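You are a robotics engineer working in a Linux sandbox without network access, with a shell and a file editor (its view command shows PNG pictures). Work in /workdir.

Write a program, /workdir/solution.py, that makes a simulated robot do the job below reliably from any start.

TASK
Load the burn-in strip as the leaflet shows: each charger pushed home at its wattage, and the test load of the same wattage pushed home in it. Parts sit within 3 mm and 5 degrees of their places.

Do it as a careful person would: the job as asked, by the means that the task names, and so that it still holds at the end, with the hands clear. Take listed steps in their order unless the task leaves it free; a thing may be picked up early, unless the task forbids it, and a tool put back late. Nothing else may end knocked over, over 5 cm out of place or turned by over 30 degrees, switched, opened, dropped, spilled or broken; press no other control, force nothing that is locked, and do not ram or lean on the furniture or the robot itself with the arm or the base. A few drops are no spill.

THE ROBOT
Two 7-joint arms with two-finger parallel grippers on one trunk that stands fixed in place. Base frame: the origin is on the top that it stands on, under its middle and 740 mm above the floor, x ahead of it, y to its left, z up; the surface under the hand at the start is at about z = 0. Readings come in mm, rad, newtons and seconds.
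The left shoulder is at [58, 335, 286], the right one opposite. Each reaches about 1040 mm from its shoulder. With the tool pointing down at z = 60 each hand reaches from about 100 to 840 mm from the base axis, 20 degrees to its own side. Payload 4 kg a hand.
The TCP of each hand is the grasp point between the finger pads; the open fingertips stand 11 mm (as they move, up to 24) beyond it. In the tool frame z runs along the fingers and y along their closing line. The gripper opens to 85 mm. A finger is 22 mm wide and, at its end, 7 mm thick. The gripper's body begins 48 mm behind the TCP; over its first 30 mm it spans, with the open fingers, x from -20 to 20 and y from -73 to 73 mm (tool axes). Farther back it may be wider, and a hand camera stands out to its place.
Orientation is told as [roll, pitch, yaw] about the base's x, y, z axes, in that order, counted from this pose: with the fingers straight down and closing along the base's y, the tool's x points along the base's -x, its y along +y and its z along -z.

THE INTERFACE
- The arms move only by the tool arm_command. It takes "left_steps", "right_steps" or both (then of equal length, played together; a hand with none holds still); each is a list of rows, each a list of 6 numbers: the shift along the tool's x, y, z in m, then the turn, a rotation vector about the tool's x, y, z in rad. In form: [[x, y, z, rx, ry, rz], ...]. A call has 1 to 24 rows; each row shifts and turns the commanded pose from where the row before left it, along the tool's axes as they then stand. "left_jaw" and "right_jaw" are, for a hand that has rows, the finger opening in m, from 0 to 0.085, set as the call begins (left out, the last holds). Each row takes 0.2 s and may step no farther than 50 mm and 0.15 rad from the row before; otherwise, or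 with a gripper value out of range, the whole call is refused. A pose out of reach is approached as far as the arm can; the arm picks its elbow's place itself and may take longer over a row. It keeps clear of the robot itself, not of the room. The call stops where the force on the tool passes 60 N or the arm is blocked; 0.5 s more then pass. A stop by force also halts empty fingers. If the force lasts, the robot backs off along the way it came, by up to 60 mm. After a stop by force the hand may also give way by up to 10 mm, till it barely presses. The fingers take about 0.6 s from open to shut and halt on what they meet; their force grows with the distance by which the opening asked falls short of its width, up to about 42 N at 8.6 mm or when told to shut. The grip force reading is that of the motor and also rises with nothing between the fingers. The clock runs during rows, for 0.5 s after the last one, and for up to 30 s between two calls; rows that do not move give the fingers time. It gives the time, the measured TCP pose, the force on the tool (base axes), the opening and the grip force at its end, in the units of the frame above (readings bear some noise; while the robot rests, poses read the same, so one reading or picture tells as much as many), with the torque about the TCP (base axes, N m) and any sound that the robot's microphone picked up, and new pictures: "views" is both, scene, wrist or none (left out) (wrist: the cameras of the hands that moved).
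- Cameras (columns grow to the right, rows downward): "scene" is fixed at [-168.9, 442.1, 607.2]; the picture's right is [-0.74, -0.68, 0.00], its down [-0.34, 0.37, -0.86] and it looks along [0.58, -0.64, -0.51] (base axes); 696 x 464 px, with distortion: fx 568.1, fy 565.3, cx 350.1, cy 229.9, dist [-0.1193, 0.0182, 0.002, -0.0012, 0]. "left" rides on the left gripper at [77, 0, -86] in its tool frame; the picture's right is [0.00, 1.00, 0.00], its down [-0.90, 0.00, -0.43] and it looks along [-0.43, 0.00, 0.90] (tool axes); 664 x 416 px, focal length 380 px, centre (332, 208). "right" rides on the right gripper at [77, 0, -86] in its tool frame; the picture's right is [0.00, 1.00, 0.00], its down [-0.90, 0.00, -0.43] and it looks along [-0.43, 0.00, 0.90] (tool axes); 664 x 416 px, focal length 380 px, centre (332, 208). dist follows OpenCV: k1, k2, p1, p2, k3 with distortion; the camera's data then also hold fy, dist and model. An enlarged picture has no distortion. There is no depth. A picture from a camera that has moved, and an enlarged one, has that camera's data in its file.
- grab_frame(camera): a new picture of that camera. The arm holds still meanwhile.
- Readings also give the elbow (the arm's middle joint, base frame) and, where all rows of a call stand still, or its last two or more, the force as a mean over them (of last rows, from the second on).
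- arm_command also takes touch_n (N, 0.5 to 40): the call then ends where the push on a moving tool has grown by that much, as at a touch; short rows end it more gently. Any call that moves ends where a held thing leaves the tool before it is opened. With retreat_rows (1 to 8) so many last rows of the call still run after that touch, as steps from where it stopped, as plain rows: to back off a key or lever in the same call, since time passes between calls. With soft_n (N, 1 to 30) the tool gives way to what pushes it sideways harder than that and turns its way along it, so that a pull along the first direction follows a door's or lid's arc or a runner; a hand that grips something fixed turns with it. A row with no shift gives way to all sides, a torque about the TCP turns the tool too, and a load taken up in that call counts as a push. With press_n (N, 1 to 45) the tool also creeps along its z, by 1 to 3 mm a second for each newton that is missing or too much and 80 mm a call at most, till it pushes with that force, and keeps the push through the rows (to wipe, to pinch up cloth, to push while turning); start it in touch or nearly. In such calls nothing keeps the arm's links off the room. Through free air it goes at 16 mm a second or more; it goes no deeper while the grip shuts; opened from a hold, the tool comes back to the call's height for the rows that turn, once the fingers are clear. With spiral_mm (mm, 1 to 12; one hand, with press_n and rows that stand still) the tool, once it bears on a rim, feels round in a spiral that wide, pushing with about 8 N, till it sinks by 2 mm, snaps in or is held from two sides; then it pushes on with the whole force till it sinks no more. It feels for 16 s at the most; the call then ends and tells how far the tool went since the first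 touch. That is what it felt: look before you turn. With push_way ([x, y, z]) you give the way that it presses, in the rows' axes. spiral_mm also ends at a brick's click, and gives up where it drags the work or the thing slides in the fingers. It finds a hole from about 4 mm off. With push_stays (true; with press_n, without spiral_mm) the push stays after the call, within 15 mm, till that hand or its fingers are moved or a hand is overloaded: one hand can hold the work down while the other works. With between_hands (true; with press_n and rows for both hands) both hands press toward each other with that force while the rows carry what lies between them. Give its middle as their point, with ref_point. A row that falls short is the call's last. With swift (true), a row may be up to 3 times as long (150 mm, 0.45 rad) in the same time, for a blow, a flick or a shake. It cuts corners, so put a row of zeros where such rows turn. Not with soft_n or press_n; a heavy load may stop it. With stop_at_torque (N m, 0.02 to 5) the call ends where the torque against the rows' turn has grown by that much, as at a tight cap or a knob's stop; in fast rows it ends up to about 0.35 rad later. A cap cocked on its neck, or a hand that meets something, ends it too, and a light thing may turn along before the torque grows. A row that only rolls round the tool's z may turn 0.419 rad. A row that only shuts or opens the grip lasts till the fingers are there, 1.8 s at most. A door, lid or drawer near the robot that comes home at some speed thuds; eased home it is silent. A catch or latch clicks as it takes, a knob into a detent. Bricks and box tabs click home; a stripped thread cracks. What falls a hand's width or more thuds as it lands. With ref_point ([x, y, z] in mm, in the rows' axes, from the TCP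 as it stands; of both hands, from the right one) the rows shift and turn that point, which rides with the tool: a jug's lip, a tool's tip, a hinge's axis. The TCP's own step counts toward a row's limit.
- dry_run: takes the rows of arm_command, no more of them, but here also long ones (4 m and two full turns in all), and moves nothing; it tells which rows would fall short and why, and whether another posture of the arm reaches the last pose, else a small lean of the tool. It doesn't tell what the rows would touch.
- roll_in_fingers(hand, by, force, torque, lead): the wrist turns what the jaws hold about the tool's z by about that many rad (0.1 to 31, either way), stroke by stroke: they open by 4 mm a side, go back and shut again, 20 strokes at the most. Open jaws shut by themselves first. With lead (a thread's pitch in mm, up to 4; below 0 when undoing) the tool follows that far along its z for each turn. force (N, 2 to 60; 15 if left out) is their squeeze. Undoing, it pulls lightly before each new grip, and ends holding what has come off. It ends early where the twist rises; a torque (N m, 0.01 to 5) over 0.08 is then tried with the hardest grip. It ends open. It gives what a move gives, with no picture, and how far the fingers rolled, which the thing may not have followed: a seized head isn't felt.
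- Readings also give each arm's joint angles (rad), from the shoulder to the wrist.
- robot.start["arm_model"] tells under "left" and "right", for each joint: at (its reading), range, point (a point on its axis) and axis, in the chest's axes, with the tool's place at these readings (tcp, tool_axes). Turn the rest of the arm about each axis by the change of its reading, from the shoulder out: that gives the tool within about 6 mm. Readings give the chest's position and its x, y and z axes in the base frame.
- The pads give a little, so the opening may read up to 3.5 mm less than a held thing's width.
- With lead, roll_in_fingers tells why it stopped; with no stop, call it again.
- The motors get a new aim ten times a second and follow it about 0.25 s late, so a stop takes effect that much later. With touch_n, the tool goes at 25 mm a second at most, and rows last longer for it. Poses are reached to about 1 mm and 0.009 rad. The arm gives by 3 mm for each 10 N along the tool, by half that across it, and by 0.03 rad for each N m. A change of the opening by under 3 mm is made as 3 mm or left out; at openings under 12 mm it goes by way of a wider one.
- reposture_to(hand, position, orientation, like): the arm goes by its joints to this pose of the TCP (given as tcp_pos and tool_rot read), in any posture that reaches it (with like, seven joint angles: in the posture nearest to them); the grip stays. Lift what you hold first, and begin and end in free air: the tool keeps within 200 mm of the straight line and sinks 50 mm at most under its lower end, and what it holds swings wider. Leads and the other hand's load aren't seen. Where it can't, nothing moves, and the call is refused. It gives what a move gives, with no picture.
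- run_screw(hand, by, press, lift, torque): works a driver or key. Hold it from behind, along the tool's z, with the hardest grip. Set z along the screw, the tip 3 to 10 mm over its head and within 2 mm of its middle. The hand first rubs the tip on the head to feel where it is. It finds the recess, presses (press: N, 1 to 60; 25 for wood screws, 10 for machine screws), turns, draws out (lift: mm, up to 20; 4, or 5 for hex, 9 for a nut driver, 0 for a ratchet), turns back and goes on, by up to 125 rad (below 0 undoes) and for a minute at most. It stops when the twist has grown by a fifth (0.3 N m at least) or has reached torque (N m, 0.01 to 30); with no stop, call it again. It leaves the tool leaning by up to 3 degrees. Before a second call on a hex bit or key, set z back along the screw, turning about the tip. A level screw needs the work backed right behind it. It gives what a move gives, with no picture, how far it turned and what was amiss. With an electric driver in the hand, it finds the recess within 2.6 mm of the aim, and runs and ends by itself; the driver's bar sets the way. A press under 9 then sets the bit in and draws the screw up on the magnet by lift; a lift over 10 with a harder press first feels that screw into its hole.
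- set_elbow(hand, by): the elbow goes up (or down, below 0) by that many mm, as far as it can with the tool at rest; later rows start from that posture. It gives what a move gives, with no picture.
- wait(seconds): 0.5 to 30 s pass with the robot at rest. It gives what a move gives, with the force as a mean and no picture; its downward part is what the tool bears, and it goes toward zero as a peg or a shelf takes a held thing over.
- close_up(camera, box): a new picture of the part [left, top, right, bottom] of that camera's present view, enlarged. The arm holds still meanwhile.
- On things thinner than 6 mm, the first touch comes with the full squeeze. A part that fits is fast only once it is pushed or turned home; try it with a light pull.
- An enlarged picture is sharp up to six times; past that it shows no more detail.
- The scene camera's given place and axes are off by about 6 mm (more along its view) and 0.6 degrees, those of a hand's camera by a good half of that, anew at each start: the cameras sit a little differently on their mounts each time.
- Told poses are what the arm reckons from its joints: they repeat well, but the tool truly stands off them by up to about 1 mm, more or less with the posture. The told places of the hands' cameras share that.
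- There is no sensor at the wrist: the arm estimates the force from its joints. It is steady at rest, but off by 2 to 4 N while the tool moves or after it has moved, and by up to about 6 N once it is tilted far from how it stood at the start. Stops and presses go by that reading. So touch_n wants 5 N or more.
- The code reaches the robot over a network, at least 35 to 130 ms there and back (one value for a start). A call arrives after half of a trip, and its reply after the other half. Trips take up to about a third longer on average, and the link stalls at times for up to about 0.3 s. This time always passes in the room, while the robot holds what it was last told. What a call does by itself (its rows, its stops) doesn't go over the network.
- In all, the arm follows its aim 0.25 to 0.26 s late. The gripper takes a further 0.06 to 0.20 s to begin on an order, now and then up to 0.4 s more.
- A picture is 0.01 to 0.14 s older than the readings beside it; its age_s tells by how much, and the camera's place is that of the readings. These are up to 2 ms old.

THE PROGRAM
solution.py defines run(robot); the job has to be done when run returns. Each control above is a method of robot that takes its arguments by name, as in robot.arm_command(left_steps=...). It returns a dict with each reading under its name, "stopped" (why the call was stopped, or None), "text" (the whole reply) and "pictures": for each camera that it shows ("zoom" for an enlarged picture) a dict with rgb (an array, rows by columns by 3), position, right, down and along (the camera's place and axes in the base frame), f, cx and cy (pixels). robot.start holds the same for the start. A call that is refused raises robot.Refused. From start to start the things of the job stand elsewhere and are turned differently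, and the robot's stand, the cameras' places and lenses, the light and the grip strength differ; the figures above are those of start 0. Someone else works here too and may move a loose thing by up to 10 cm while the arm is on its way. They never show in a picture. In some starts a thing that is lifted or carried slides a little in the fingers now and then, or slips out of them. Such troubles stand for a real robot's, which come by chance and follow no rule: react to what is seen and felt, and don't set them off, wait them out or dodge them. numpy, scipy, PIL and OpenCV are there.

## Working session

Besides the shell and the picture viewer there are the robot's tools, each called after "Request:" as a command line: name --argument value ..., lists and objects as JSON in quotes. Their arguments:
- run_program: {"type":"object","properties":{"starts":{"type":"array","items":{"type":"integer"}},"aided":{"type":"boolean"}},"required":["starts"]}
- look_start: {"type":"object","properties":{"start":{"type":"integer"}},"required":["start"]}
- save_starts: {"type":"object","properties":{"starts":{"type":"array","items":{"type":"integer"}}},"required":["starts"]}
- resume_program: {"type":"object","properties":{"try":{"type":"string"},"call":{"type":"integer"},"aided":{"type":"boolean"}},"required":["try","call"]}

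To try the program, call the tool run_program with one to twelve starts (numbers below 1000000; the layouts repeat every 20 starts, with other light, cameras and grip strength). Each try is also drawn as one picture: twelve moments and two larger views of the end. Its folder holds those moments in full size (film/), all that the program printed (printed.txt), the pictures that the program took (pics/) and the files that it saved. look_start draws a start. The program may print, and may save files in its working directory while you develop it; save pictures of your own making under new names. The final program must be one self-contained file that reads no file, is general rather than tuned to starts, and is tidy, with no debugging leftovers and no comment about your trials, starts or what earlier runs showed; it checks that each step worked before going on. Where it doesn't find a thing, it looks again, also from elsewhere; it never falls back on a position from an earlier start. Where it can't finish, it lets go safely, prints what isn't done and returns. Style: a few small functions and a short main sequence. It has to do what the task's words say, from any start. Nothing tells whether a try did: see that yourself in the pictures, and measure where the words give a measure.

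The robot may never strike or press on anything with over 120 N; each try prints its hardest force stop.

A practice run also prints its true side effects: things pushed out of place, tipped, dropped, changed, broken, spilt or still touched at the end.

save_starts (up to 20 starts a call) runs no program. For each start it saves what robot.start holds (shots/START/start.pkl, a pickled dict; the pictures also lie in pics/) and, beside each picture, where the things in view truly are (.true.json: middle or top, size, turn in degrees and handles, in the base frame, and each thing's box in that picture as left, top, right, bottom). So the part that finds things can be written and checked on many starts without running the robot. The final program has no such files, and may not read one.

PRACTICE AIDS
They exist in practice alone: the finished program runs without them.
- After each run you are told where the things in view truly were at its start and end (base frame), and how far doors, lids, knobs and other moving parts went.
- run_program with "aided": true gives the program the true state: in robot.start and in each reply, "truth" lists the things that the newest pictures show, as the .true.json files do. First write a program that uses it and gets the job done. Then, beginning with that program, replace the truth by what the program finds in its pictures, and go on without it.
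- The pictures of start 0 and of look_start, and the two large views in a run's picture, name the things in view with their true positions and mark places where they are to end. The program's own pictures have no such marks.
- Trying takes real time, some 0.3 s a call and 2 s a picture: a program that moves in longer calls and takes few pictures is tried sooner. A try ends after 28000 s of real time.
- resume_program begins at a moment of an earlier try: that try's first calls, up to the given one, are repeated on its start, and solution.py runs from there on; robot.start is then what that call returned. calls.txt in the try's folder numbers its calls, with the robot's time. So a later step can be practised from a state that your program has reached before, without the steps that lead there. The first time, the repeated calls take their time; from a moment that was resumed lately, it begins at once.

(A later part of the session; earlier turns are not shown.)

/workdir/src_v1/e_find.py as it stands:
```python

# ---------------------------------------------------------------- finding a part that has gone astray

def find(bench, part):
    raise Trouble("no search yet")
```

```bash
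cd /workdir && cat src/d_cell.py src/e_find.py
```

```text
# ---------------------------------------------------------------- what stands on the bench

# The leaflet's steps, from the 12 W outlet to the 65 W one: the charger's and the load's colours.
LEAFLET = [
    (12, "white", (235, 235, 235), "gold", (215, 185, 75)),
    (20, "black", (60, 62, 66), "red", (180, 55, 50)),
    (30, "blue", (85, 125, 215), "silver", (205, 212, 220)),
    (45, "pink", (240, 150, 190), "purple", (125, 75, 180)),
    (65, "green", (70, 175, 105), "orange", (230, 135, 35)),
]
POCKETS = {CHARGER: [(-68, 35 + 60 * k, 19) for k in range(5)],
           LOAD: [(-68, -48 - 56 * k, 12) for k in range(5)]}
LANE = -15   # x on the pallet of the free lane between the racks and the strip
SURROUNDINGS = np.array([box((-700, -1200, -60), (700, 1200, -12)),
                         box((165, -1200, -12), (700, -330, 130)),
                         box((-200, 470, -12), (700, 1200, 150))])
EASEL = box((-3, -215, 0), (150, 215, 300))[None]
CLEARANCE = 25
MARGIN = 12

PALLET_TOP, STRIP_TOP = 12, 54
RESTING = (5, 5, 0.1, 0.001, 0.001, 0.05)
LOOSE = (5, 5, 5, 0.15, 0.15, 0.15)


class Part:
    def __init__(self, name, colour, shape, socket, host=None):
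        self.name, self.colour, self.shape, self.host = name, colour, shape, host
        self.socket = socket      # its pose in the strip's frame once it is home
        self.plug = -shape.tip[2]
        self.place = self.pocket = np.eye(4)
        self.tint = None          # how it looks in this light
        self.lost = True
        self.pushed = False

    @property
    def middle(self):
        return apply(self.place, self.shape.middle)


class Bench:
    """What the robot knows of the bench, and the hand that works on it."""

    def __init__(self, hand):
        self.hand = hand
        self.pallet = self.strip = self.board = self.white = None
        self.overviews = []
        self.parts = []
        for (watts, charger, charger_colour, load, load_colour), outlet in zip(LEAFLET, OUTLETS):
            host = Part(f"{watts} W {charger} charger", charger_colour, CHARGER, pose((*outlet, 0)))
            guest = Part(f"{watts} W {load} test load", load_colour, LOAD, pose((*outlet, HEIGHT)), host)
            self.parts += [host, guest]

    def things(self, without=None, fixtures=True):
        """The shapes and poses of what is known to stand on the bench."""
        found = [(part.shape, part.place) for part in self.parts if part is not without and not part.lost]
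        return found + fixtures * [(PALLET, self.pallet), (STRIP, self.strip)]

    def obstacles(self, without=None):
        return np.concatenate([self.pallet @ SURROUNDINGS, self.board @ EASEL,
                               *(place @ shape.boxes for shape, place in self.things(without))])

    def offset(self, part):
        """How far a part is from home: sideways, upward, and its worst angle in degrees."""
        relative = inv(self.strip @ part.socket) @ part.place
        angle = min(norm(turn_of(yawed(flip) @ relative)) for flip in (0, np.pi))
        return norm(relative[:2, 3]), relative[2, 3], np.degrees(angle)

    def is_entered(self, part):
        aside, above, angle = self.offset(part)
        return aside < 15 and above < part.plug - 3 and angle < 15

    def is_home(self, part):
        if part.lost or not part.pushed:
            return False
        aside, above, angle = self.offset(part)
        return aside < 6 and above < 2.5 and angle < 5

    def move_strip(self, place, carried=None):
        """Note the strip's pose; the parts in it go with it."""
        for part in self.parts:
            if part is not carried and self.is_entered(part):
                part.place = place @ inv(self.strip) @ part.place
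        self.strip = place

    def move_pallet(self, place):
        """Note the pallet's pose; all that stands on it goes with it."""
        move = place @ inv(self.pallet)
        for part in self.parts:
            part.place, part.pocket = move @ part.place, move @ part.pocket
        self.pallet, self.strip = place, move @ self.strip


def travel(bench, goal, part=None, held=None, exact=True):
    """Take the hand to a pose, no higher than it takes to pass over things.

    held is the pose in the tool's frame of a part in the fingers, which goes by the lane.
    """
    hand, obstacles = bench.hand, bench.obstacles(part)
    moving = hand_boxes(hand.opening)
    start, end = hand.stance.copy(), stance_of(goal)
    corners = [start[:3], end[:3]]
    if part is not None:
        moving = np.concatenate([moving, held @ part.shape.boxes])
        corners[1:1] = [apply(bench.pallet, (LANE, apply(inv(bench.pallet), c)[1], 0)) for c in corners]
    along = np.r_[0, np.cumsum(norm(np.diff(np.array(corners)[:, :2], axis=0), axis=1) + 1e-6)]
    floor = min(start[2], end[2])
    path = subdivide([np.r_[corner[:2], floor, (start + (end - start) * share)[3:]]
                      for corner, share in zip(corners, along / along[-1])], 30)
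    sag = 0 if part is None else CLEARANCE - MARGIN
    for stance in path:
        while stance[2] < 400 and not (
                gap(raised(place_of(stance), -sag) @ moving, obstacles) > MARGIN - 1
                and norm(apply(place_of(stance), WRIST) - SHOULDER) > 250):
            stance[2] += 6
    heights = np.r_[start[2] if part is None else floor, path[:, 2], end[2] if part is None else floor]
    path[:, 2] = np.max([heights[:-2], heights[1:-1], heights[2:]], axis=0)
    hand.follow([*path, end])
    if not hand.is_at(goal, 2, 0.01):
        hand.follow([end])
    if exact and not hand.is_at(goal, 5, 0.05):
        raise Trouble("the arm did not reach its pose")


def tool_above(frame, position, yaw):
    return frame @ pose(position) @ yawed(yaw) @ DOWN


def park(hand):
    """Take the idle hand up and to its own side, unwinding its wrist."""
    hand.follow([np.r_[330, 400, 380, 0, 0, hand.stance[5] + np.sign(hand.roll)]], 45)


def first_sight(hand):
    """The strip's rough pose, from high over the bench."""
    guesses = [(pose((370, -150, STRIP_TOP), angle * UP), grid(spread(140, 4), spread(240, 4)))
               for angle in spread(0.36, 0.03)]
    for x, y in ((300, -150), (260, -280), (260, -20), (400, -150)):
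        hand.follow([np.array([x, y, 330, 0, 0, -0.2])], 45)
        score, place = match(STRIP, guesses, [hand.look()], RESTING, 4)
        if score > 0.5:
            return place
    raise Trouble("the strip is not to be seen")


def overview_poses(bench):
    return [tool_above(bench.pallet, (x, y, 320), yaw)
            for x, y, yaw in ((-20, 150, -0.2), (-20, -150, -0.2), (60, -150, -np.pi), (60, 150, -np.pi))]


def take_views(bench, places, carried=None, held=None):
    views = []
    for place in places:
        travel(bench, place, carried, held, exact=False)
        views.append(bench.hand.look(bench.things(carried, fixtures=False)))
    return views


def calibrate(bench, views):
    """Work out how the camera sits on the hand, so that the strip is at one place in all views."""
    guess = [(levelled(bench.strip, STRIP_TOP), grid(spread(18, 1.5), spread(18, 1.5), spread(9, 3)))]
    seen = [match(STRIP, guess, [view], (5, 5, 5, 0.003, 0.003, 0.05), 1.5)[1][:3, 3] for view in views]
    effects = np.concatenate([np.c_[np.eye(3, 2), -view.camera[:3, :3]] for view in views])
    x, y, *shift = np.linalg.lstsq(effects, (seen - STRIP_TOP * UP).ravel(), rcond=None)[0]
    before = views[0].camera
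    for view in views:
        view.camera = view.camera @ pose(shift)
    strip = levelled(bench.strip, STRIP_TOP)
    strip[:2, 3] = x, y
    score, bench.strip = refine(STRIP, strip, views, RESTING, 3, mount_freedom=(4, 4, 4, 0.01, 0.01, 0.01))
    bench.hand.mount = bench.hand.mount @ inv(before) @ views[0].camera
    return score


def search(shape, guess, views):
    """The best fit and pose of something flat on the bench, within a hand's width of a guess."""
    shifts = grid(spread(120, 4), spread(120, 4))
    return match(shape, [(guess @ yawed(angle), shifts) for angle in spread(0.6, 0.02)], views, RESTING, 4, keep=8)


def board_behind(pallet, distance, yaw):
    return pallet @ pose((distance, 0, -PALLET_TOP), yaw * UP) @ pose(turn=(0, 0.47, 0))


def survey(bench):
    """Find the strip, the pallet and the leaflet's board, and calibrate the camera."""
    bench.strip = first_sight(bench.hand)
    bench.pallet = levelled(bench.strip @ pose((-58, 0, 0)), PALLET_TOP)
    bench.board = board_behind(bench.pallet, 140, 0)
    bench.overviews = take_views(bench, overview_poses(bench))
    near = take_views(bench, [tool_above(bench.strip, (0, 0, 110), yaw) for yaw in (-np.pi, -np.pi / 2, 0)])
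    score = calibrate(bench, bench.overviews + near)
    other_score, pallet = search(PALLET, bench.pallet, bench.overviews)
    bench.pallet = levelled(pallet, PALLET_TOP)
    if min(score, other_score) < 0.4:
        raise Trouble("the pictures of the strip and the pallet do not agree")
    guesses = [(board_behind(bench.pallet, 175, angle), grid(spread(45, 3), spread(150, 3)))
               for angle in spread(0.2, 0.02)]
    score, board = match(BOARD, guesses, bench.overviews[:2], RESTING, 3)
    if score > 0.5:
        bench.board = board


def colour_at(views, points):
    """The colour of some points, from the half of their sightings that has the least gloss."""
    samples = np.concatenate([view.colours(points)[view.shows(points)] for view in views])
    if not len(samples):
        raise Trouble("a rack is out of sight")
    return np.median(samples[samples.sum(1) <= np.median(samples.sum(1))], 0)


def tint(colours):
    """Colours, as shares of white, by hue and brightness: hues lie on a circle, greys in its middle."""
    brightness = colours.max(-1, keepdims=True)
    hue = colours @ np.array([[1, 0], [-0.5, 0.866], [-0.5, -0.866]]) / brightness
    return np.concatenate([hue / np.maximum(norm(hue, axis=-1, keepdims=True), 0.22), 0.6 * np.log(brightness)], -1)


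def identify(bench):
    """Tell by colour which part stands in which pocket of its rack."""
    bench.white = colour_at(bench.overviews, apply(bench.strip, grid([-7, 23], spread(120, 60))))
    for shape, pockets in POCKETS.items():
        top = grid([-9, 9] if shape is CHARGER else [-4, 4], [-5, 0, 5], [HEIGHT])
        places = [bench.pallet @ pose(pocket) for pocket in pockets]
        parts = [part for part in bench.parts if part.shape is shape]
        seen = tint(np.array([colour_at(bench.overviews, apply(place, top)) for place in places]) / bench.white)
        known = tint(np.array([part.colour for part in parts]) / 220 + 0.1)
        _, chosen = linear_sum_assignment(norm(known[:, None] - seen, axis=2) ** 2)
        for part, index in zip(parts, chosen):
            part.place = part.pocket = places[index]
            part.tint, part.lost = seen[index], False


def track_strip(bench, carried=None):
    """Measure the strip from where the hand is; returns whether it is still about there."""
    view = bench.hand.look(bench.things(fixtures=False))
    score, place = refine(STRIP, levelled(bench.strip, STRIP_TOP), [view], (2, 2, 1, 0.001, 0.001, 0.01), 1.8)
    if score > 0.5:
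        bench.move_strip(place, carried)
    return bool(score > 0.5)


def locate_fixtures(bench, views, carried=None):
    """Search overviews for the pallet and the strip, which may have been moved."""
    score, place = search(PALLET, bench.pallet, views)
    if score > 0.4:
        bench.move_pallet(levelled(place, PALLET_TOP))
    score, place = search(STRIP, levelled(bench.strip, STRIP_TOP), views)
    if score > 0.35:
        bench.move_strip(place, carried)


def sight(bench, part, heights=(0,), lift=0.3):
    """Measure a part anew that should be about where it was; raises if it is not there."""
    view = bench.hand.look(bench.things(part), part.middle)
    shifts = grid(spread(6, 1), spread(6, 1), heights)
    guesses = [(turned(part.place, part.middle, angle * UP), shifts) for angle in spread(0.12, 0.06)]
    score, place = match(part.shape, guesses, [view], (2, 2, lift, 0.01, 0.01, 0.1), 1)
    if score < 0.55:
        raise Trouble("it is not where it was")
    part.place = place


# ---------------------------------------------------------------- finding a part that has gone astray

ATTITUDES = [yawed(yaw) @ pose(turn=(tilt, 0, 0)) @ yawed(roll)
             for tilt in np.radians(np.arange(0, 181, 22.5))
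             for yaw in np.radians(np.arange(0, 360, 20 if 0 < tilt < np.pi else 360))
             for roll in np.radians(np.arange(0, 180, 30 if 0 < tilt < np.pi else 15))]


def suspects(bench, part, views):
    """The spots, likeliest first, where the part's colour has turned up since the survey."""
    xs, ys, zs = spread(280, 5), spread(480, 5), np.arange(0, 132, 12)
    points = apply(bench.pallet, grid(xs, ys, zs))
    in_pocket = norm(points - apply(part.pocket, part.shape.middle), axis=1) < 25
    others = np.array([place @ other.shape.boxes[0] @ np.diag([1.3, 1.3, 1.2, 1])
                       for other in bench.parts if other is not part for place in (other.pocket, other.place)])
    evidence = np.zeros(len(points))
    for before, now in zip(bench.overviews, views):
        eye, colours = now.camera[:3, 3], now.colours(points)
        changed = np.minimum(norm(np.log(colours / before.colours(points)), axis=1) / 0.3 + in_pocket, 1) ** 2
        new = changed * np.exp(-(norm(tint(colours / bench.white) - part.tint, axis=1) / 0.45) ** 2)
        some = new > 0.1
        beyond = 2 * points[some] - eye
        unexplained = np.where(first_hit(eye, beyond, others) < 1, 0.2, 1)
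        evidence[some] += new[some] * unexplained * now.shows(beyond) * before.shows(beyond)
    evidence = gaussian_filter(evidence.reshape(len(xs), len(ys), -1), (1.5, 1.5, 0.6)).ravel()
    evidence *= 0.25 + 1 / (1 + (norm((points - part.middle)[:, :2], axis=1) / 80) ** 2)
    for _ in range(7):
        spot = points[evidence.argmax()]
        evidence[norm((points - spot) * [1, 1, 0.5], axis=1) < 35] = 0
        yield spot


def views_round(bench, part, spot):
    """Close views of a spot from several sides, each from as near as the arm can come."""
    hand, obstacles = bench.hand, bench.obstacles(part)
    stations = []
    for eighth in range(-7, 1):
        for distance in (0, 60, 120, 180):
            place = pose((*spot[:2], 170), eighth * np.pi / 4 * UP) @ DOWN @ pose((distance, 0, 0))
            if gap(place @ hand_boxes(85), obstacles) > MARGIN and hand.can_visit([place]):
                stations.append(place)
                break
    views = []
    for place in stations[::1 + (len(stations) > 4)]:
        travel(bench, place, exact=False)
        views.append(hand.look(bench.things(part), spot, 130))
    return views


def examine(bench, part, spot, views):
    """The best fit and pose of the part near a spot, however it stands, lies or leans."""
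    shape, obstacles = part.shape, bench.obstacles(part)

    def at_rest(place):
        return gap(place @ shape.cores[:1], obstacles) > -3 and gap(place @ shape.boxes, obstacles) < 7

    around = grid(*3 * [spread(32, 4)])
    centres = spot - 4 * UP + around[norm(around, axis=1) < 35]
    guesses = [(attitude @ pose(-shape.middle), centres) for attitude in ATTITUDES]
    _, place = match(shape, guesses, views, LOOSE, 4, keep=40, prior=at_rest)
    middle = pose(HEIGHT / 2 * UP)
    twins = [place @ middle @ pose(turn=(flip, 0, 0)) @ yawed(roll) @ inv(middle)
             for flip, roll in product((0, np.pi), (0, np.pi / 2))]
    return match(shape, [(twin, grid(*3 * [spread(6, 1.5)])) for twin in twins], views, LOOSE, 1.5, prior=at_rest)


def settled(part, place):
    """A measured pose, turned least from how the part stood, and set flat or upright if it nearly is."""
    place = min((place, place @ yawed(np.pi)), key=lambda twin: norm(turn_of(inv(part.pocket) @ twin)))
    axis = place[:3, np.abs(place[2, :3]).argmax()]
    lean = np.cross(axis, UP) * np.sign(axis[2])
    return turned(place, apply(place, part.shape.middle), lean) if norm(lean) < 0.1 else place


def find(bench, part):
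    """Look over the bench for the part, and closely at each spot where it may be."""
    bench.hand.set_jaw(85)
    for _ in range(2):
        overviews = take_views(bench, overview_poses(bench))
        locate_fixtures(bench, overviews)
        for spot in suspects(bench, part, overviews):
            views = views_round(bench, part, spot)
            score, place = examine(bench, part, spot, views) if views else (0, None)
            if score > 0.56:
                part.place, part.lost = settled(part, place), False
                return True
    print(f"{part.name}: it is not to be found")
    return False
```

```bash
cd /workdir && cat src/b_vision.py; cat tail.py drop.py build.sh summ.py show.sh dv.py
```

```text
# ---------------------------------------------------------------- matching models to pictures

DIRECTIONS = 8
FAINT_EDGE = 0.02   # the share by which brightness changes per pixel where an edge counts half
CHANCE = 0.4        # how well an outline fits in a wrong place


class View:
    """A picture with its camera's pose and the boxes that may hide things in it."""

    def __init__(self, picture, mount, hiders):
        told = np.eye(4)
        told[:3] = np.array([picture[k] for k in ("right", "down", "along", "position")]).T
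        told[:3, :3] = Rotation.from_matrix(told[:3, :3]).as_matrix()
        self.camera = told @ mount
        self.focal = picture["f"]
        self.centre = np.array([picture["cx"], picture["cy"]]) - 0.5
        self.image = cv2.GaussianBlur(picture["rgb"].astype(np.float32) + 25, (0, 0), 0.8)
        self.size = np.array(self.image.shape[1::-1])
        self.hiders = hiders

    def pixels(self, points):
        local = apply(inv(self.camera), points)
        return self.focal * local[..., :2] / np.maximum(local[..., 2:], 1) + self.centre

    def shows(self, points):
        pixels = self.pixels(points)
        inside = ((pixels > 3) & (pixels < self.size - 4)).all(1)
        return inside & (first_hit(self.camera[:3, 3], points, self.hiders) > 1)

    def colours(self, points):
        column, row = np.clip(self.pixels(points).round().astype(int), 0, self.size - 1).T
        return self.image[row, column]

    def outline(self, shape, place):
        """Points on a shape's visible edges, the edges' normals in the picture, and thinness."""
        points, along, thin = shape.seen_from(apply(inv(place), self.camera[:3, 3]))
        ahead, points = apply(place, points + along), apply(place, points)
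        normals = unit(self.pixels(ahead) - self.pixels(points))[:, ::-1] * [1, -1]
        return points, normals, thin

    def edge_maps(self, slack):
        """For each direction, how clear an edge lies within slack pixels of each pixel."""
        dx, dy = (cv2.Sobel(np.log(self.image), -1, *order, scale=1 / 8) for order in ((1, 0), (0, 1)))
        xx, xy, yy = (cv2.GaussianBlur(p.sum(2), (0, 0), 1.5) for p in (dx * dx, dx * dy, dy * dy))
        width = 2 * round(slack / 2) + 1
        maps = []
        for angle in np.arange(DIRECTIONS) * 2 * np.pi / DIRECTIONS:
            across = (xx - yy) * float(np.cos(angle)) + 2 * xy * float(np.sin(angle))
            clear = np.maximum(across / (xx + yy + FAINT_EDGE ** 2), 0) ** 2
            maps.append(cv2.blur(cv2.dilate(clear, np.ones((width, width))), (width, width)))
        return np.array(maps)

    def nearest_edges(self, points, normals, thin, slack):
        """The distance in pixels along each normal to the likeliest edge, and its clearness."""
        steps = spread(int(2.5 * slack) + 4, 1)
        spots = (self.pixels(points)[:, None, None] + steps[:, None, None] * normals[:, None, None]
                 + spread(3, 1.5)[:, None] * (normals[:, ::-1] * [1, -1])[:, None, None])
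        profile = cv2.remap(self.image, spots.reshape(len(points), -1, 2).astype(np.float32), None,
                            cv2.INTER_LINEAR, borderMode=cv2.BORDER_REPLICATE)
        profile = profile.reshape(*spots.shape[:3], 3).mean(2)
        slope = norm(profile[:, 3:-1] - profile[:, 1:-3], axis=2) / 2
        dip = (profile[:, 4:] + profile[:, :-4] - 2 * profile[:, 2:-2]).mean(2) / 2
        response = np.where(thin[:, None], np.maximum(dip, 0), slope)
        before, here, after = response[:, :-2], response[:, 1:-1], response[:, 2:]
        offset = steps[3:-3] + np.clip((after - before) / (4 * here - 2 * before - 2 * after + 1e-9), -1, 1)
        faint = FAINT_EDGE * profile[:, 3:-3].mean(2)
        clear = ((here >= before) & (here > after)) * here ** 2 / (here ** 2 + faint ** 2)
        best = np.arange(len(points)), (clear * np.exp(-0.5 * (offset / slack) ** 2)).argmax(1)
        return offset[best], clear[best]


def edge_errors(shape, place, view, slack):
    """Per edge point: its miss in mm, its clearness, and how moving shape or camera mends it."""
    points, normals, thin = view.outline(shape, place)
    shown = view.shows(points)
    if not shown.any():
        return np.zeros((0, 15))
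    points, normals, thin = points[shown], normals[shown], thin[shown]
    local = apply(inv(view.camera), points)
    scale = local[:, 2] / view.focal
    offset, clear = view.nearest_edges(points, normals, thin, max(1.2, slack / scale.mean()))
    across = np.c_[normals, -(normals * local[:, :2]).sum(1) / local[:, 2]]
    way = across @ view.camera[:3, :3].T
    lever = points - apply(place, shape.middle)
    return np.c_[offset * scale, clear, scale, way, np.cross(lever, way), -across, -np.cross(local, across)]


def refine(shape, place, views, freedom, slack, axes=np.eye(3), mount_freedom=(1e-6,) * 6):
    """Draw a shape onto the edges near it; returns how well it fits (0 to 1) and its pose.

    freedom holds the likely shifts and turns along the axes. With mount_freedom the views'
    cameras are corrected too.
    """
    basis = np.diag([*freedom, *mount_freedom])
    basis[:6] = np.kron(np.eye(2), axes) @ basis[:6]
    total = np.zeros(12)
    for width in np.geomspace(slack, 0.2, 8):
        rows = np.concatenate([edge_errors(shape, place, view, width) for view in views])
        if len(rows) < 12:
            return 0.0, place
        miss, clear, scale, effect = rows[:, 0], rows[:, 1], rows[:, 2], rows[:, 3:] @ basis
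        noise = np.maximum(width, 0.7 * scale)
        step = np.zeros(12)
        for _ in range(4):
            weight = clear / (noise ** 2 + (miss - effect @ step) ** 2)
            step = np.linalg.solve(effect.T * weight @ effect + np.eye(12), effect.T * weight @ miss - total)
        total += step
        shift, turn, *mount = (basis @ step).reshape(4, 3)
        place = pose(shift) @ turned(place, apply(place, shape.middle), turn)
        for view in views:
            view.camera = view.camera @ pose(*mount)
    return np.mean(clear * np.exp(-0.5 * (miss / np.maximum(0.4, scale)) ** 2)), place


def scan(shape, guess, shifts, views, maps):
    """How much of a shape's outline lies on edges at each of the shifts from a guess."""
    total = np.zeros(len(shifts))
    for view, edges in zip(views, maps):
        points, normals, _ = view.outline(shape, pose(shifts[len(shifts) // 2]) @ guess)
        angle = np.arctan2(normals[:, 1], normals[:, 0])
        direction = np.rint(angle * DIRECTIONS / np.pi).astype(int) % DIRECTIONS
        local = apply(inv(view.camera), points).astype(np.float32)
        moves = ((shifts - shifts[len(shifts) // 2]) @ view.camera[:3, :3]).astype(np.float32)
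        zoom = view.focal / np.maximum(local[:, 2] + moves[:, 2:], 1)
        column, row = (np.clip((local[:, k] + moves[:, k, None]) * zoom + float(view.centre[k] + 0.5),
                               0, view.size[k] - 1).astype(np.int32) for k in range(2))
        total += edges[direction, row, column].sum(1) - CHANCE * len(points)
    return total


def match(shape, guesses, views, freedom, slack, axes=np.eye(3), keep=4, prior=lambda place: 1):
    """The best fit and pose of a shape, from guesses that are (pose, shifts slack apart)."""
    middle = apply(guesses[0][0], shape.middle) + guesses[0][1].mean(0)
    maps = [view.edge_maps(slack * view.focal / norm(middle - view.camera[:3, 3])) for view in views]
    found, fits = [], []
    for guess, shifts in guesses:
        scores = scan(shape, guess, shifts, views, maps)
        found.append((scores.max(), pose(shifts[scores.argmax()]) @ guess))
    for _, place in sorted(found, key=lambda item: -item[0])[:keep]:
        score, place = refine(shape, place, views, freedom, slack, axes)
        score *= prior(place)
        size = sum(view.shows(view.outline(shape, place)[0]).sum() for view in views)
        fits.append((score * size / (size + 12), score, place))
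    return max(fits, key=lambda item: item[0])[1:]


# ======================= development harness (not part of the program)
import builtins, pickle, time, sys, traceback
np.set_printoptions(suppress=True, precision=2, linewidth=220)
_out = open("out.txt", "w"); _LOG = []; _S = {}
def log(*a): builtins.print("%6.1f" % _S.get("clock", 0), *a, file=_out, flush=True)
def print(*a): log("PRINT", *a); builtins.print(*a)
def v6(T): return np.r_[T[:3, 3], turn_of(T) * 1000].round(1)
def _stack():
    f = sys._getframe(2); n = []
    while f and len(n) < 12: n.append(f.f_code.co_name); f = f.f_back
    return [x for x in n if x[0] != "<" and x not in ("wrapped", "look", "follow", "command", "move", "rise", "run", "_run", "fit", "match")]
class _Spy:
    def __init__(s, r): s.r = r; s.start = r.start; s.Refused = r.Refused
    def __getattr__(s, name):
        def wrapped(**k):
            r = getattr(s.r, name)(**k)
            _S["clock"] = r.get("clock", _S.get("clock", 0))
            if r.get("truth"): _S["truth"] = r["truth"]
            if r.get("pictures"): _S["pic"] = list(r["pictures"].values())[-1]
            if name == "arm_command":
                side = "left" if "left_steps" in k else "right"
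                extra = [x[:110] for x in r["text"].split("\n") if x.startswith(("heard", "stopped", "hardest")) or "short" in x]
                log("  cmd", _stack()[0], side[0], len(k[side + "_steps"]), np.array(r[side + "_tcp_pos"]), np.array(r[side + "_tool_rot"]), "F", np.array(r[side + "_ft_force"]), r[side + "_opening"], "j", np.round(r[side + "_joint angles"], 1), "e", np.round(r[side + "_elbow"]), *extra)
            if name == "dry_run" and "short" in r["text"]: log("  dry", r["text"][:150].replace("\n", " "))
            return r
        return wrapped
_look = Hand.look
def look(self, *a, **k):
    v = _look(self, *a, **k); v.id = len(_LOG)
    p = dict(_S["pic"]); p["rgb"] = cv2.imencode(".png", p["rgb"])[1]
    _LOG.append(dict(kind="view", tag=_stack()[0], stack=_stack(), pic=p, mount=self.mount.copy(), hiders=v.hiders, tool=self.place.copy(), opening=self.opening, truth=_S.get("truth"), part=_S.get("part")))
    return v
Hand.look = look
_match = match
def match(shape, guesses, views, *a, **k):
    t = time.time(); s, T = _match(shape, guesses, views, *a, **k)
    name = [n for n, x in globals().items() if x is shape][0]
    log("match", _stack()[0], name, "views", [v.id for v in views], "%.2f" % s, v6(T), "%.1fs" % (time.time() - t))
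    _LOG.append(dict(kind="match", tag=_stack()[0], shape=name, views=[v.id for v in views], hiders=[v.hiders for v in views], score=s, place=T, guess=guesses[len(guesses) // 2][0], part=_S.get("part")))
    return s, T
def _trace(name, show):
    f = globals()[name]
    def wrapped(*a, **k):
        r = f(*a, **k); log(name.upper(), *show(r, *a)); return r
    globals()[name] = wrapped
_trace("survey", lambda r, b: (v6(b.strip), v6(b.pallet), v6(b.hand.mount), v6(inv(b.pallet) @ b.board)))
_trace("identify", lambda r, b: ([(p.name.split()[2], round(apply(inv(b.pallet), p.middle)[1])) for p in b.parts],))
_trace("pose_in_hand", lambda r, b, p, h, *x: ("moved", apply(r, (0, 0, -p.plug)) - apply(h, (0, 0, -p.plug)), (turn_of(r @ inv(h)) * 57.3)))
_trace("touch_beside", lambda r, b, p, h, *x: ("refit", apply(b.hand.place @ r[0], p.shape.tip) - apply(p.place, p.shape.tip), "tip", apply(b.hand.place @ r[0], p.shape.tip) - r[1][:3, 3], "host", (r[1] - b.strip @ p.socket)[:3, 3]))
_trace("lower_in", lambda r, h, tip, mouth: (r, apply(h.place, tip) - mouth, "F %.1f" % h.push))
_trace("push", lambda r, h, tip, bottom: (r, "snap", h.snapped, "over bottom %.1f" % (apply(h.place, tip)[2] - bottom)))
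_trace("track_strip", lambda r, b, *x: (r, v6(b.strip)))
_trace("locate_fixtures", lambda r, b, *x: (v6(b.strip), v6(b.pallet)))
_refine = refine
def refine(shape, place, views, *a, **k):
    s, T = _refine(shape, place, views, *a, **k)
    if sys._getframe(1).f_code.co_name == "track_strip":
        log("refine STRIP view", views[0].id, "%.2f" % s)
        _LOG.append(dict(kind="match", tag="track_strip", shape="STRIP", views=[v.id for v in views], hiders=[v.hiders for v in views], score=s, place=T, guess=place, part=_S.get("part")))
    return s, T
def _truth(p):
    return [t for t in _S.get("truth") or [] if " ".join(p.name.split()[2:]) in str(t.get("name"))]
_trace("examine", lambda r, b, p, spot, v: ("spot", spot, "%.2f" % r[0], apply(r[1], (0, 0, (HEIGHT - p.plug) / 2)), "axis", r[1][:3, 2], _truth(p)))
_suspects = suspects
def suspects(b, p, views):
    _LOG.append(dict(kind="suspects", views=[v.id for v in views], before=[v.id for v in b.overviews], state=_state(b), part=p.name, truth=_truth(p)))
    return _suspects(b, p, views)
_examine = examine
def examine(b, p, spot, views):
    r = _examine(b, p, spot, views)
    _LOG.append(dict(kind="examine", views=[v.id for v in views], spot=spot, state=_state(b), part=p.name, truth=_truth(p), score=r[0], place=r[1]))
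    return r
_plan = plan
def plan(b, p, place, *a):
    if a: return _plan(b, p, place, *a)
    _LOG.append(dict(kind="plan", state=_state(b), part=p.name)); t = time.time(); r = _plan(b, p, place)
    if r: log("PLAN", p.name, "w", r[0].width, r[0].open, "cover %.2f" % r[0].cover, stance_of(p.place @ r[0].tool), stance_of(r[1] @ r[0].tool), "kind", r[2], "%.0fs" % (time.time() - t))
    return r
def _state(b):
    return dict(board=b.board.copy(), strip=b.strip.copy(), pallet=b.pallet.copy(), mount=b.hand.mount.copy(), parts=[{k: v for k, v in p.__dict__.items() if k not in ("shape", "host")} for p in b.parts])
_trace("release", lambda r, b, p, *x: (p.name, np.array(b.offset(p))))
_fit = fit
def fit(bench, part):
    _S["part"] = part.name; _S["bench"] = bench; log("=====", part.name); return _fit(bench, part)
_run = run
def run(robot):
    t = time.time()
    try: _run(_Spy(robot))
    finally:
        log("END real %.0f s" % (time.time() - t)); pickle.dump(_LOG, open("log.pkl", "wb"))

# ======================= practice only: open the fingers somewhere along each part's first carry
_rng = np.random.default_rng()
_dropped = set()
_travel = travel
def travel(bench, goal, part=None, held=None, exact=True):
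    if part is None or part.name in _dropped: return _travel(bench, goal, part, held, exact)
    _dropped.add(part.name)
    hand = bench.hand; got = []
    hand.follow = lambda stances, *a, **k: got.append(stances)
    try: _travel(bench, goal, part, held)
    except Trouble: pass
    del hand.follow
    path = got[0]; n = int(_rng.integers(len(path) // 4, len(path)))
    if _rng.random() < 0.4: n = max(1, len(path) - int(_rng.integers(2, 6)))
    hand.follow(path[:n])
    hand.held_width = None
    log("DROP at", n, "of", len(path), apply(hand.place @ held, part.shape.middle))
    rows = rows_along(subdivide([hand.stance, *path[min(n, len(path) - 1):]], 30))[:4] + [[0.0] * 6] * 2
    hand.command(rows, jaw=hand.opening + 5)
    raise Trouble("practice drop")
#!/bin/bash
cd /workdir; cat src/*.py "$@" > solution.py; python3 -m py_compile solution.py && wc -l solution.py
import sys,re
for run in sys.argv[1:]:
    print('##',run); seen=0; cur=''
    for l in open(f'/workdir/runs/{run}/out.txt'):
        t=l.split()[0]; b=re.sub(r' +',' ',l[7:].strip()).replace('[ ','[')
        if b.startswith('====='):
            if cur: print(cur[:int(620)])
            cur=t+' '+b.split()[3]+':'
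        elif b.startswith('DROP'): cur+=' drop'+re.sub(r'\.\d*','',b[b.index('['):])
        elif b.startswith('EXAMINE'):
            m=re.search(r'\] (\d\.\d\d) (\[.*?\]) axis (\[.*?\])',b); tr=re.search(r"'centre': (\[.*?\]).*?'tilt': (\d+)",b)
            cur+=' x'+m[1]
            if float(m[1])>.6: cur+=re.sub(r'\.\d*','',m[2])+'z%.1f'%float(m[3][1:-1].split()[2])+('T'+tr[1].replace('.0','').replace(',','')+tr[2] if tr else 'T?')
        elif b.startswith('PLAN'):
            v=[list(map(float,x.split())) for x in re.findall(r'\[(.*?)\]',b)]
            cur+=' P(w%s c%s %d>%d%s)'%(b.split(' w ')[1].split()[0][:2],b.split('cover ')[1][1:4],*[round(57.3*(x[3]**2+x[4]**2)**.5) for x in v],['',' stand',' lay'][int(b.split('kind ')[1][0])])
        elif b.startswith('LOWER_IN'): cur+=' in' if 'True' in b else ' miss'
        elif b.startswith('PUSH'): cur+=' push'+('+' if b.split()[1]=='True' else '-')+('s' if b.split()[3]=='True' else '')
        elif b.startswith('PRINT') and 'practice' not in b: cur+=' !'+' '.join(b.split(': ')[-1].split()[-4:])
        elif b.startswith('END'): cur+=' '+b
    print(cur[:700])
#!/bin/bash
# show.sh run from to [pattern-to-drop]
awk -v a=$2 -v b=$3 '$1>=a && $1<=b' /workdir/runs/$1/out.txt | grep -vE "${4:- cmd (push|line_up)}" | sed -E 's/ j \[[^]]*\] e \[[^]]*\]//; s/\[\{.name.: [^,]*,//; s/ +/ /g; s/stopped in row [0-9]+ \(right hand\): /STOP /' | cut -c1-${W:-150}
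import pickle,numpy as np,cv2,time,glob
exec(''.join(open(f).read() for f in sorted(glob.glob('/workdir/src/*.py'))))
np.set_printoptions(suppress=True,precision=3,linewidth=200)
def toolpose(e):
    T=np.eye(4);T[:3,:3]=e['rot'];T[:3,3]=e['pos'];return T
def mk(e,mount,extra=None):
    h=toolpose(e)@hand_boxes(e['opening'])[:6]
    v=View(e['pic'],mount,h if extra is None else np.concatenate([h,extra]));v.rgb=e['pic']['rgb'];return v
def draw(v,items,tag='',k=1):
    im=cv2.resize(v.rgb[...,::-1],None,fx=k,fy=k,interpolation=cv2.INTER_CUBIC).copy()
    for shape,T in items:
        p,n,t=v.outline(shape,T);s=v.shows(p)
        for (x,y),ok in zip(v.pixels(p),s):
            if abs(x)<3000 and abs(y)<3000: cv2.circle(im,(int(((x+.5)*k-.5)*16),int(((y+.5)*k-.5)*16)),20,(0,0,255) if ok else (255,0,0),-1,cv2.LINE_AA,4)
    cv2.putText(im,tag,(3,20),0,.7,(0,255,255),2)
    return im
def sheet(ims,cols,k=1.0,out='pics/a.png'):
    ims=[cv2.resize(i,None,fx=k,fy=k,interpolation=cv2.INTER_AREA) for i in ims]
    while len(ims)%cols: ims.append(np.zeros_like(ims[0]))
    cv2.imwrite(out,np.vstack([np.hstack(ims[i:i+cols]) for i in range(0,len(ims),cols)]))
def v6(T): return np.r_[T[:3,3],turn_of(T)*1000].round(2)
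import collections
def resid(shape,pairs,slack=1.0,key=None):
    """mean outward miss per model edge"""
    G=collections.defaultdict(list)
    for v,T in pairs:
        p,n,t=v.outline(shape,T);ok=v.shows(p);p,n,t=p[ok],n[ok],t[ok]
        loc=apply(inv(v.camera),p);sc=loc[:,2]/v.focal
        off,cl=v.nearest_edges(p,n,t,max(1.2,slack/sc.mean()))
        way=np.c_[n,-(n*loc[:,:2]).sum(1)/loc[:,2]]@v.camera[:3,:3].T@T[:3,:3]
        q=apply(inv(T),p);al=shape.seen_from(apply(inv(T),v.camera[:3,3]))[1][ok]
        for qi,ai,w,o,c in zip(q,al,way,off*sc,cl):
            if c<.5:continue
            a=ai.argmax();e=shape.edges[shape.edges[:,3+a]>.5];j=e[norm(e[:,:3]-qi,axis=1).argmin()]
            k=tuple('*' if i==a else round(j[i],2) for i in range(3));b=[i for i in range(3) if i!=a][0]
            if key:k,b=key(k),b
            G[k].append(o*np.sign(w[b]))
    for k in sorted(G,key=str): print('  ',[x if x=='*' else float(x) for x in k],len(G[k]),'%.2f +- %.2f'%(np.median(G[k]),np.std(G[k])))
def load(run):
    L=pickle.load(open(f'/workdir/runs/{run}/log.pkl','rb'));return L
def view(L,i,mount=None,hiders=None):
    e=L[i];p=dict(e['pic']);p['rgb']=cv2.imdecode(p['rgb'],1)
    v=View(p,e['mount'] if mount is None else mount,e['hiders'] if hiders is None else hiders);v.rgb=p['rgb'];v.id=i;return v
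def showmatch(L,m,k=0):
    v=view(L,m['views'][k],hiders=m['hiders'][k]);return draw(v,[(globals()[m['shape']],m['place'])],'%d %s %.2f'%(v.id,m['tag'],m['score']))
class FakeHand:
    opening=85
    def can_visit(s,places): return all(in_reach(p) for p in places)
def bench_of(e):
    st=e['state'];b=Bench(FakeHand());b.strip,b.pallet=st['strip'],st['pallet'];b.board=st['board'] if 'board' in st else board_behind(b.pallet,165,0)
    for p,q in zip(b.parts,st['parts']): p.__dict__.update(q)
    return b,[q for q in b.parts if q.name==e['part']][0]
```

```bash
cd /workdir && python3 summ.py 015_start33 015_start44 015_start51 015_start40 | cut -c1-420; cat t14.py
```

```text
## 015_start33
27.5 white: P(w32 c.48 0>0) drop[315 -105 104 ] x0.89[314 -104 41]z1.0T[315 -104 41]0 P(w30 c.43 10>10) in push+s
149.1 gold: P(w24 c.76 10>10) drop[397 -80 153] x0.00 x0.24 x0.00 x0.00 x0.00 x0.00 x0.41 x0.26 x0.40 x0.22 x0.00 x0.00 x0.39 x0.00 !not to be found
661.4 black: P(w32 c.48 0>0) drop[369 -141 117 ] x0.73[482 -143 14]z-0.0T[483 -143 15]90 P(w32 c.20 0>0 lay) P(w32 c.40 45>45 stand) P(w32 c.48 0>0) !not where it was x0.78[355 56 41]z1.0T[356 57 41]0 P(w32 c.48 0>0) in push+s
899.3 red: P(w24 c.80 0>0) drop[315 -223 82] x0.70[314 -201 37]z1.0T[315 -201 38]0 P(w24 c.80 0>0) in push+s
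1016.9 blue: P(w32 c.48 0>0) drop[341 -200 117 ] x0.79[403 -207 70]z-0.0T[404 -208 70]90 P(w30 c.31 32>58 stand) P(w32 c.48 0>0) !not where it was x0.79[345 68 28]z0.0T[346 69 28]90 P(w30 c.41 45>45 stand) P(w32 c.48 0>0) in push+s
1255.6 silver: P(w24 c.76 10>10) drop[313 -198 113] x0.73[316 -237 24]z-0.0T[316 -237 24]90 P(w51 c.00 0>0 lay) P(w14 c.47 58>32 stand) P(w24 c.80 0>0) in push+s
1428.0 pink: P(w32 c.48 0>0) drop[342 -260 117 ] x0.81[468 -187 15 ]z-0.0T[469 -187 15]90 P(w58 c.39 10>10 lay) !on the way down x0.79[469 -186 15]z-0.0T[469 -187 15]90 P(w58 c.39 10>10 lay) !on the way down x0.72[469 -186 15]z-0.0T[469 -187 15]90 P(w58 c.37 10>10 lay) !on the way down x0.78[468 -186 15]z-0.0T[469 -187 15]90 P(w58 c.39 10>10 lay) !on the way down x0.80[468 -186 15]z-0.0T[469 -187 15]90 P(w58 c.39 10>
2824.1 green: P(w32 c.48 0>0) drop[370 -320 115 ] x0.82[466 -300 28]z-1.0T[370 -319 108]0 !room to take it x0.81[466 -300 29]z-1.0T[370 -319 108]0 !room to take it x0.84[466 -300 29]z-1.0T[370 -319 108]0 !room to take it x0.83[466 -300 29]z-1.0T[370 -319 108]0 !room to take it x0.82[466 -300 28]z-1.0T[370 -319 108]0 !room to take it x0.83[466 -300 29 ]z-1.0T[370 -319 108]0 !room to take it x0.79[466 -300 28]z-1.0T[37
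## 015_start44
29.7 white: P(w32 c.48 0>0) drop[313 45 92 ] x0.82[315 76 42]z1.0T[316 76 41]0 P(w30 c.43 10>10) in push+s
152.7 gold: P(w24 c.80 0>0) drop[313 70 113] x0.77[328 69 36]z0.9T[330 69 35]28 P(w24 c.68 10>18 stand) P(w24 c.80 0>0) in push+s
288.0 black: P(w32 c.48 0>0) drop[313 90 105 ] x0.77[312 81 42]z1.0T[313 81 41]0 P(w32 c.48 0>0) in push+s
406.4 red: P(w24 c.76 10>10) drop[312 -17 81] x0.69[312 -6 37]z1.0T[313 -6 38]0 P(w24 c.80 0>0) in push+s
521.0 blue: P(w32 c.48 0>0) drop[369 -49 117 ] x0.74[466 -129 15]z-0.0T[468 -130 15]90 P(w32 c.20 0>0 lay) P(w32 c.45 0>0 lay) P(w32 c.40 45>45 stand) P(w32 c.48 0>0) in push+s
727.9 silver: P(w24 c.80 0>0) drop[368 -49 154] x0.38 x0.71[466 18 8 ]z-0.0T[467 18 8]90 !room to take it x0.71[466 18 8]z-0.0T[467 18 8]90 !room to take it x0.73[466 18 8]z-0.0T[467 18 8]90 !room to take it x0.70[466 18 8 ]z-0.0T[467 18 8]90 !room to take it x0.69[466 18 8]z-0.0T[467 18 8]90 !room to take it x0.70[466 18 8]z-0.0T[467 18 8]90 !room to take it x0.68[466 18 8]z-0.0T[467 18 8]90 !room to take it x0.71[4
1907.7 pink: P(w32 c.48 0>0) drop[367 -109 116 ] x0.67[477 -105 29]z-1.0T[368 -109 109]0 !room to take it x0.70[477 -106 28]z-1.0T[368 -109 109]0 !room to take it x0.76[477 -105 29]z-1.0T[368 -109 109]0 !room to take it x0.71[477 -105 29]z-1.0T[368 -109 109]0 !room to take it x0.69[477 -105 29]z-1.0T[368 -109 109]0 !room to take it x0.71[477 -105 29]z-1.0T[368 -109 109]0 !room to take it x0.69[477 -105 29]z-1.0T[368 
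2941.1 green: P(w32 c.48 0>0) drop[368 -169 115 ] x0.75[471 -189 20]z0.3T[262 166 44]0 P(w30 c.39 10>60 stand) P(w32 c.48 0>0) in push+s
3088.1 orange: P(w24 c.76 10>10) drop[311 -170 112] x0.67[312 -170 37]z1.0T[262 -209 41]0 P(w24 c.80 0>0) in push+s !W purple test load END real 4512 s
## 015_start51
37.5 white: P(w32 c.48 0>0) drop[264 -105 104 ] x0.88[266 -88 41 ]z1.0T[267 -88 41]0 P(w30 c.43 10>10) in push+s
161.2 gold: P(w24 c.77 20>20) drop[289 -79 148] x0.64[316 -80 79]z0.9T[317 -77 79]18 P(w24 c.65 12>9 stand) P(w24 c.80 0>0) in push+s
299.7 black: P(w32 c.48 0>0) drop[264 -140 117 ] x0.82[274 -138 27]z-0.0T[274 -138 28]90 P(w58 c.72 0>0 lay) P(w30 c.41 45>45 stand) P(w32 c.48 0>0) in push+s
478.5 red: P(w24 c.76 10>10) drop[263 -250 82] x0.72[247 -185 19]z0.0T[247 -185 20]90 P(w51 c.53 10>10 lay) P(w24 c.24 45>45 stand) P(w24 c.80 0>0) in push+s
658.0 blue: P(w32 c.45 10>10) drop[239 -165 110] x0.91[260 -163 41]z1.0T[260 -163 41]0 P(w32 c.48 0>0) in push+s
777.0 silver: P(w24 c.77 20>20) drop[262 -247 87] x0.69[262 -249 19]z-0.1T[262 -250 20]90 P(w24 c.34 10>10 lay) P(w24 c.25 32>58 stand) P(w24 c.80 0>0) in push+s
960.1 pink: P(w32 c.48 0>0) drop[265 -232 105 ] x0.86[264 -186 26]z-0.0T[264 -186 27]90 P(w58 c.60 0>0 lay) !out of the fingers x0.85[266 -32 27]z0.0T[266 -33 27]90 P(w32 c.18 45>45 stand) P(w32 c.48 0>0) !not where it was x0.86[337 40 41]z1.0T[337 41 41]0 P(w32 c.48 0>0) in push+s
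1253.5 purple: P(w24 c.77 20>20) drop[263 -415 81] x0.73[263 -411 36]z1.0T[263 -411 38]0 P(w24 c.76 10>10) in push+s
1380.0 green: P(w32 c.48 0>0) drop[290 -319 118 ] x0.00 x0.00 x0.00 x0.00 x0.41 x0.00 x0.36 x0.00 x0.00 x0.36 x0.45 x0.42 x0.00 x0.39 !not to be found !W orange test load END real 2974 s
## 015_start40
29.8 white: P(w32 c.48 0>0) drop[341 -30 116 ] x0.75[397 -30 70]z-0.0T[398 -31 70]90 P(w30 c.34 32>58 stand) P(w32 c.48 0>0) in push+s
186.7 gold: P(w24 c.76 10>10) drop[311 -85 83] x0.67[313 -69 36]z1.0T[314 -70 38]0 P(w24 c.80 0>0) in push+s
303.2 black: P(w32 c.48 0>0) drop[395 -90 117 ] x0.85[394 -91 82 ]z1.0T[395 -91 83]0 P(w32 c.48 0>0) in push+s
422.2 red: P(w24 c.76 10>10) drop[313 -310 81] x0.73[314 -306 37]z1.0T[314 -306 38]0 P(w24 c.80 0>0) in push+s
546.6 blue: P(w32 c.48 0>0) drop[342 -148 116 ] x0.72[407 -141 69]z-0.0T[407 -142 70]90 P(w30 c.41 32>58 stand) P(w32 c.48 0>0) in push+s
695.4 silver: P(w24 c.80 0>0) drop[342 -149 154] x0.71[351 -149 79]z1.0T[352 -150 80]0 P(w24 c.80 0>0) in push+s
815.3 pink: P(w32 c.48 0>0) drop[315 -208 117 ] x0.91[278 -188 40 ]z0.0T[279 -188 40]90 P(w30 c.42 45>45 stand) P(w32 c.48 0>0) in push+s
966.4 purple: P(w24 c.76 10>10) drop[369 -210 153] x0.59 P(w24 c.63 1>18 stand) P(w24 c.80 0>0) in push+s
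1111.6 green: P(w32 c.48 0>0) drop[315 -241 104 ] x0.88[314 -263 41]z1.0T[314 -264 41]0 P(w32 c.48 0>0) in push+s
1230.9 orange: P(w24 c.76 10>10) drop[313 -289 82] x0.76[312 -243 24]z-0.0T[313 -243 24]90 P(w51 c.00 0>0 lay) !not close on it x0.76[313 -243 24]z-0.0T[313 -243 24]90 P(w51 c.00 0>0 lay) !not close on it x0.75[313 -243 23]z-0.0T[313 -243 24]90 P(w14 c.49 0>0 lay) P(w14 c.22 45>45 stand) !on the way down x0.76[370 -403 24]z-0.0T[370 -403 24]90 P(w14 c.22 45>45 stand) !on the way down x0.73[370 -404 23]z-0.0T[370 -403
from dv import *
import sys
rng=np.random.default_rng(int(sys.argv[1]))
def bench(k):
    b=Bench(FakeHand());b.pallet=pose((rng.choice([280,330]),rng.choice([-250,-200,-150,-100,-50]),12));b.strip=b.pallet@pose((58,0,42))
    b.board=pose((0,rng.uniform(-80,60),0))@board_behind(b.pallet,rng.uniform(143,195),rng.uniform(-.12,.12))
    for shape,pk in POCKETS.items():
        for p,j in zip([p for p in b.parts if p.shape is shape],rng.permutation(5)):
            p.place=p.pocket=b.pallet@pose(pk[j]);p.lost=False
    for p in b.parts[:k]: p.place=b.strip@p.socket
    return b,b.parts[k]
def sample(region):
    while True:
        b,p=bench(rng.integers(10));obs=b.obstacles(p)
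        for _ in range(30):
            x=dict(lane=rng.uniform(-46,18),back=rng.uniform(120,160),top=rng.uniform(25,90),rack=rng.uniform(-85,-50),front=rng.uniform(-150,-90))[region]
            z=dict(lane=0,back=-12,top=42,front=0 if x>-115 else -12).get(region)
            y=rng.uniform(-170,170) if region in('back','top') else rng.uniform(-280,280)
            if region=='top' and abs(y)>150: continue
            if z is None: z=19 if y>0 else 12
            a=pose(turn=(np.pi/2,0,0))@yawed(rng.integers(4)*np.pi/2) if rng.random()<.8 else np.eye(4)
            T=pose((x,y,0),rng.uniform(-np.pi,np.pi)*UP)@a@pose(-p.shape.middle)
            h=(T@p.shape.boxes)[:,2];T=b.pallet@raised(T,(np.abs(h[:,:3]).sum(1)-h[:,3]).max()+z)
            if gap(T@p.shape.cores,obs)>0: p.place=T;return b,p
if __name__=='__main__':
  for region in sys.argv[2].split(','):
    out=[];t=time.time()
    for _ in range(int(sys.argv[3])):
        b,p=sample(region);r=plan(b,p,p.place)
        out.append('-' if r is None else str(r[2]))
        if r is None:
            rel=inv(b.pallet)@p.place
            print('  none',region,p.name.split()[-1],b.parts.index(p),apply(rel,p.shape.middle).round(),'z',rel[:3,2].round(1),'xz %.0f'%rel[2,0],len(list(grips(p.shape,p.place,b.obstacles(p)))),flush=True)
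    print(region,''.join(out),'%.0fs'%(time.time()-t),flush=True)
```

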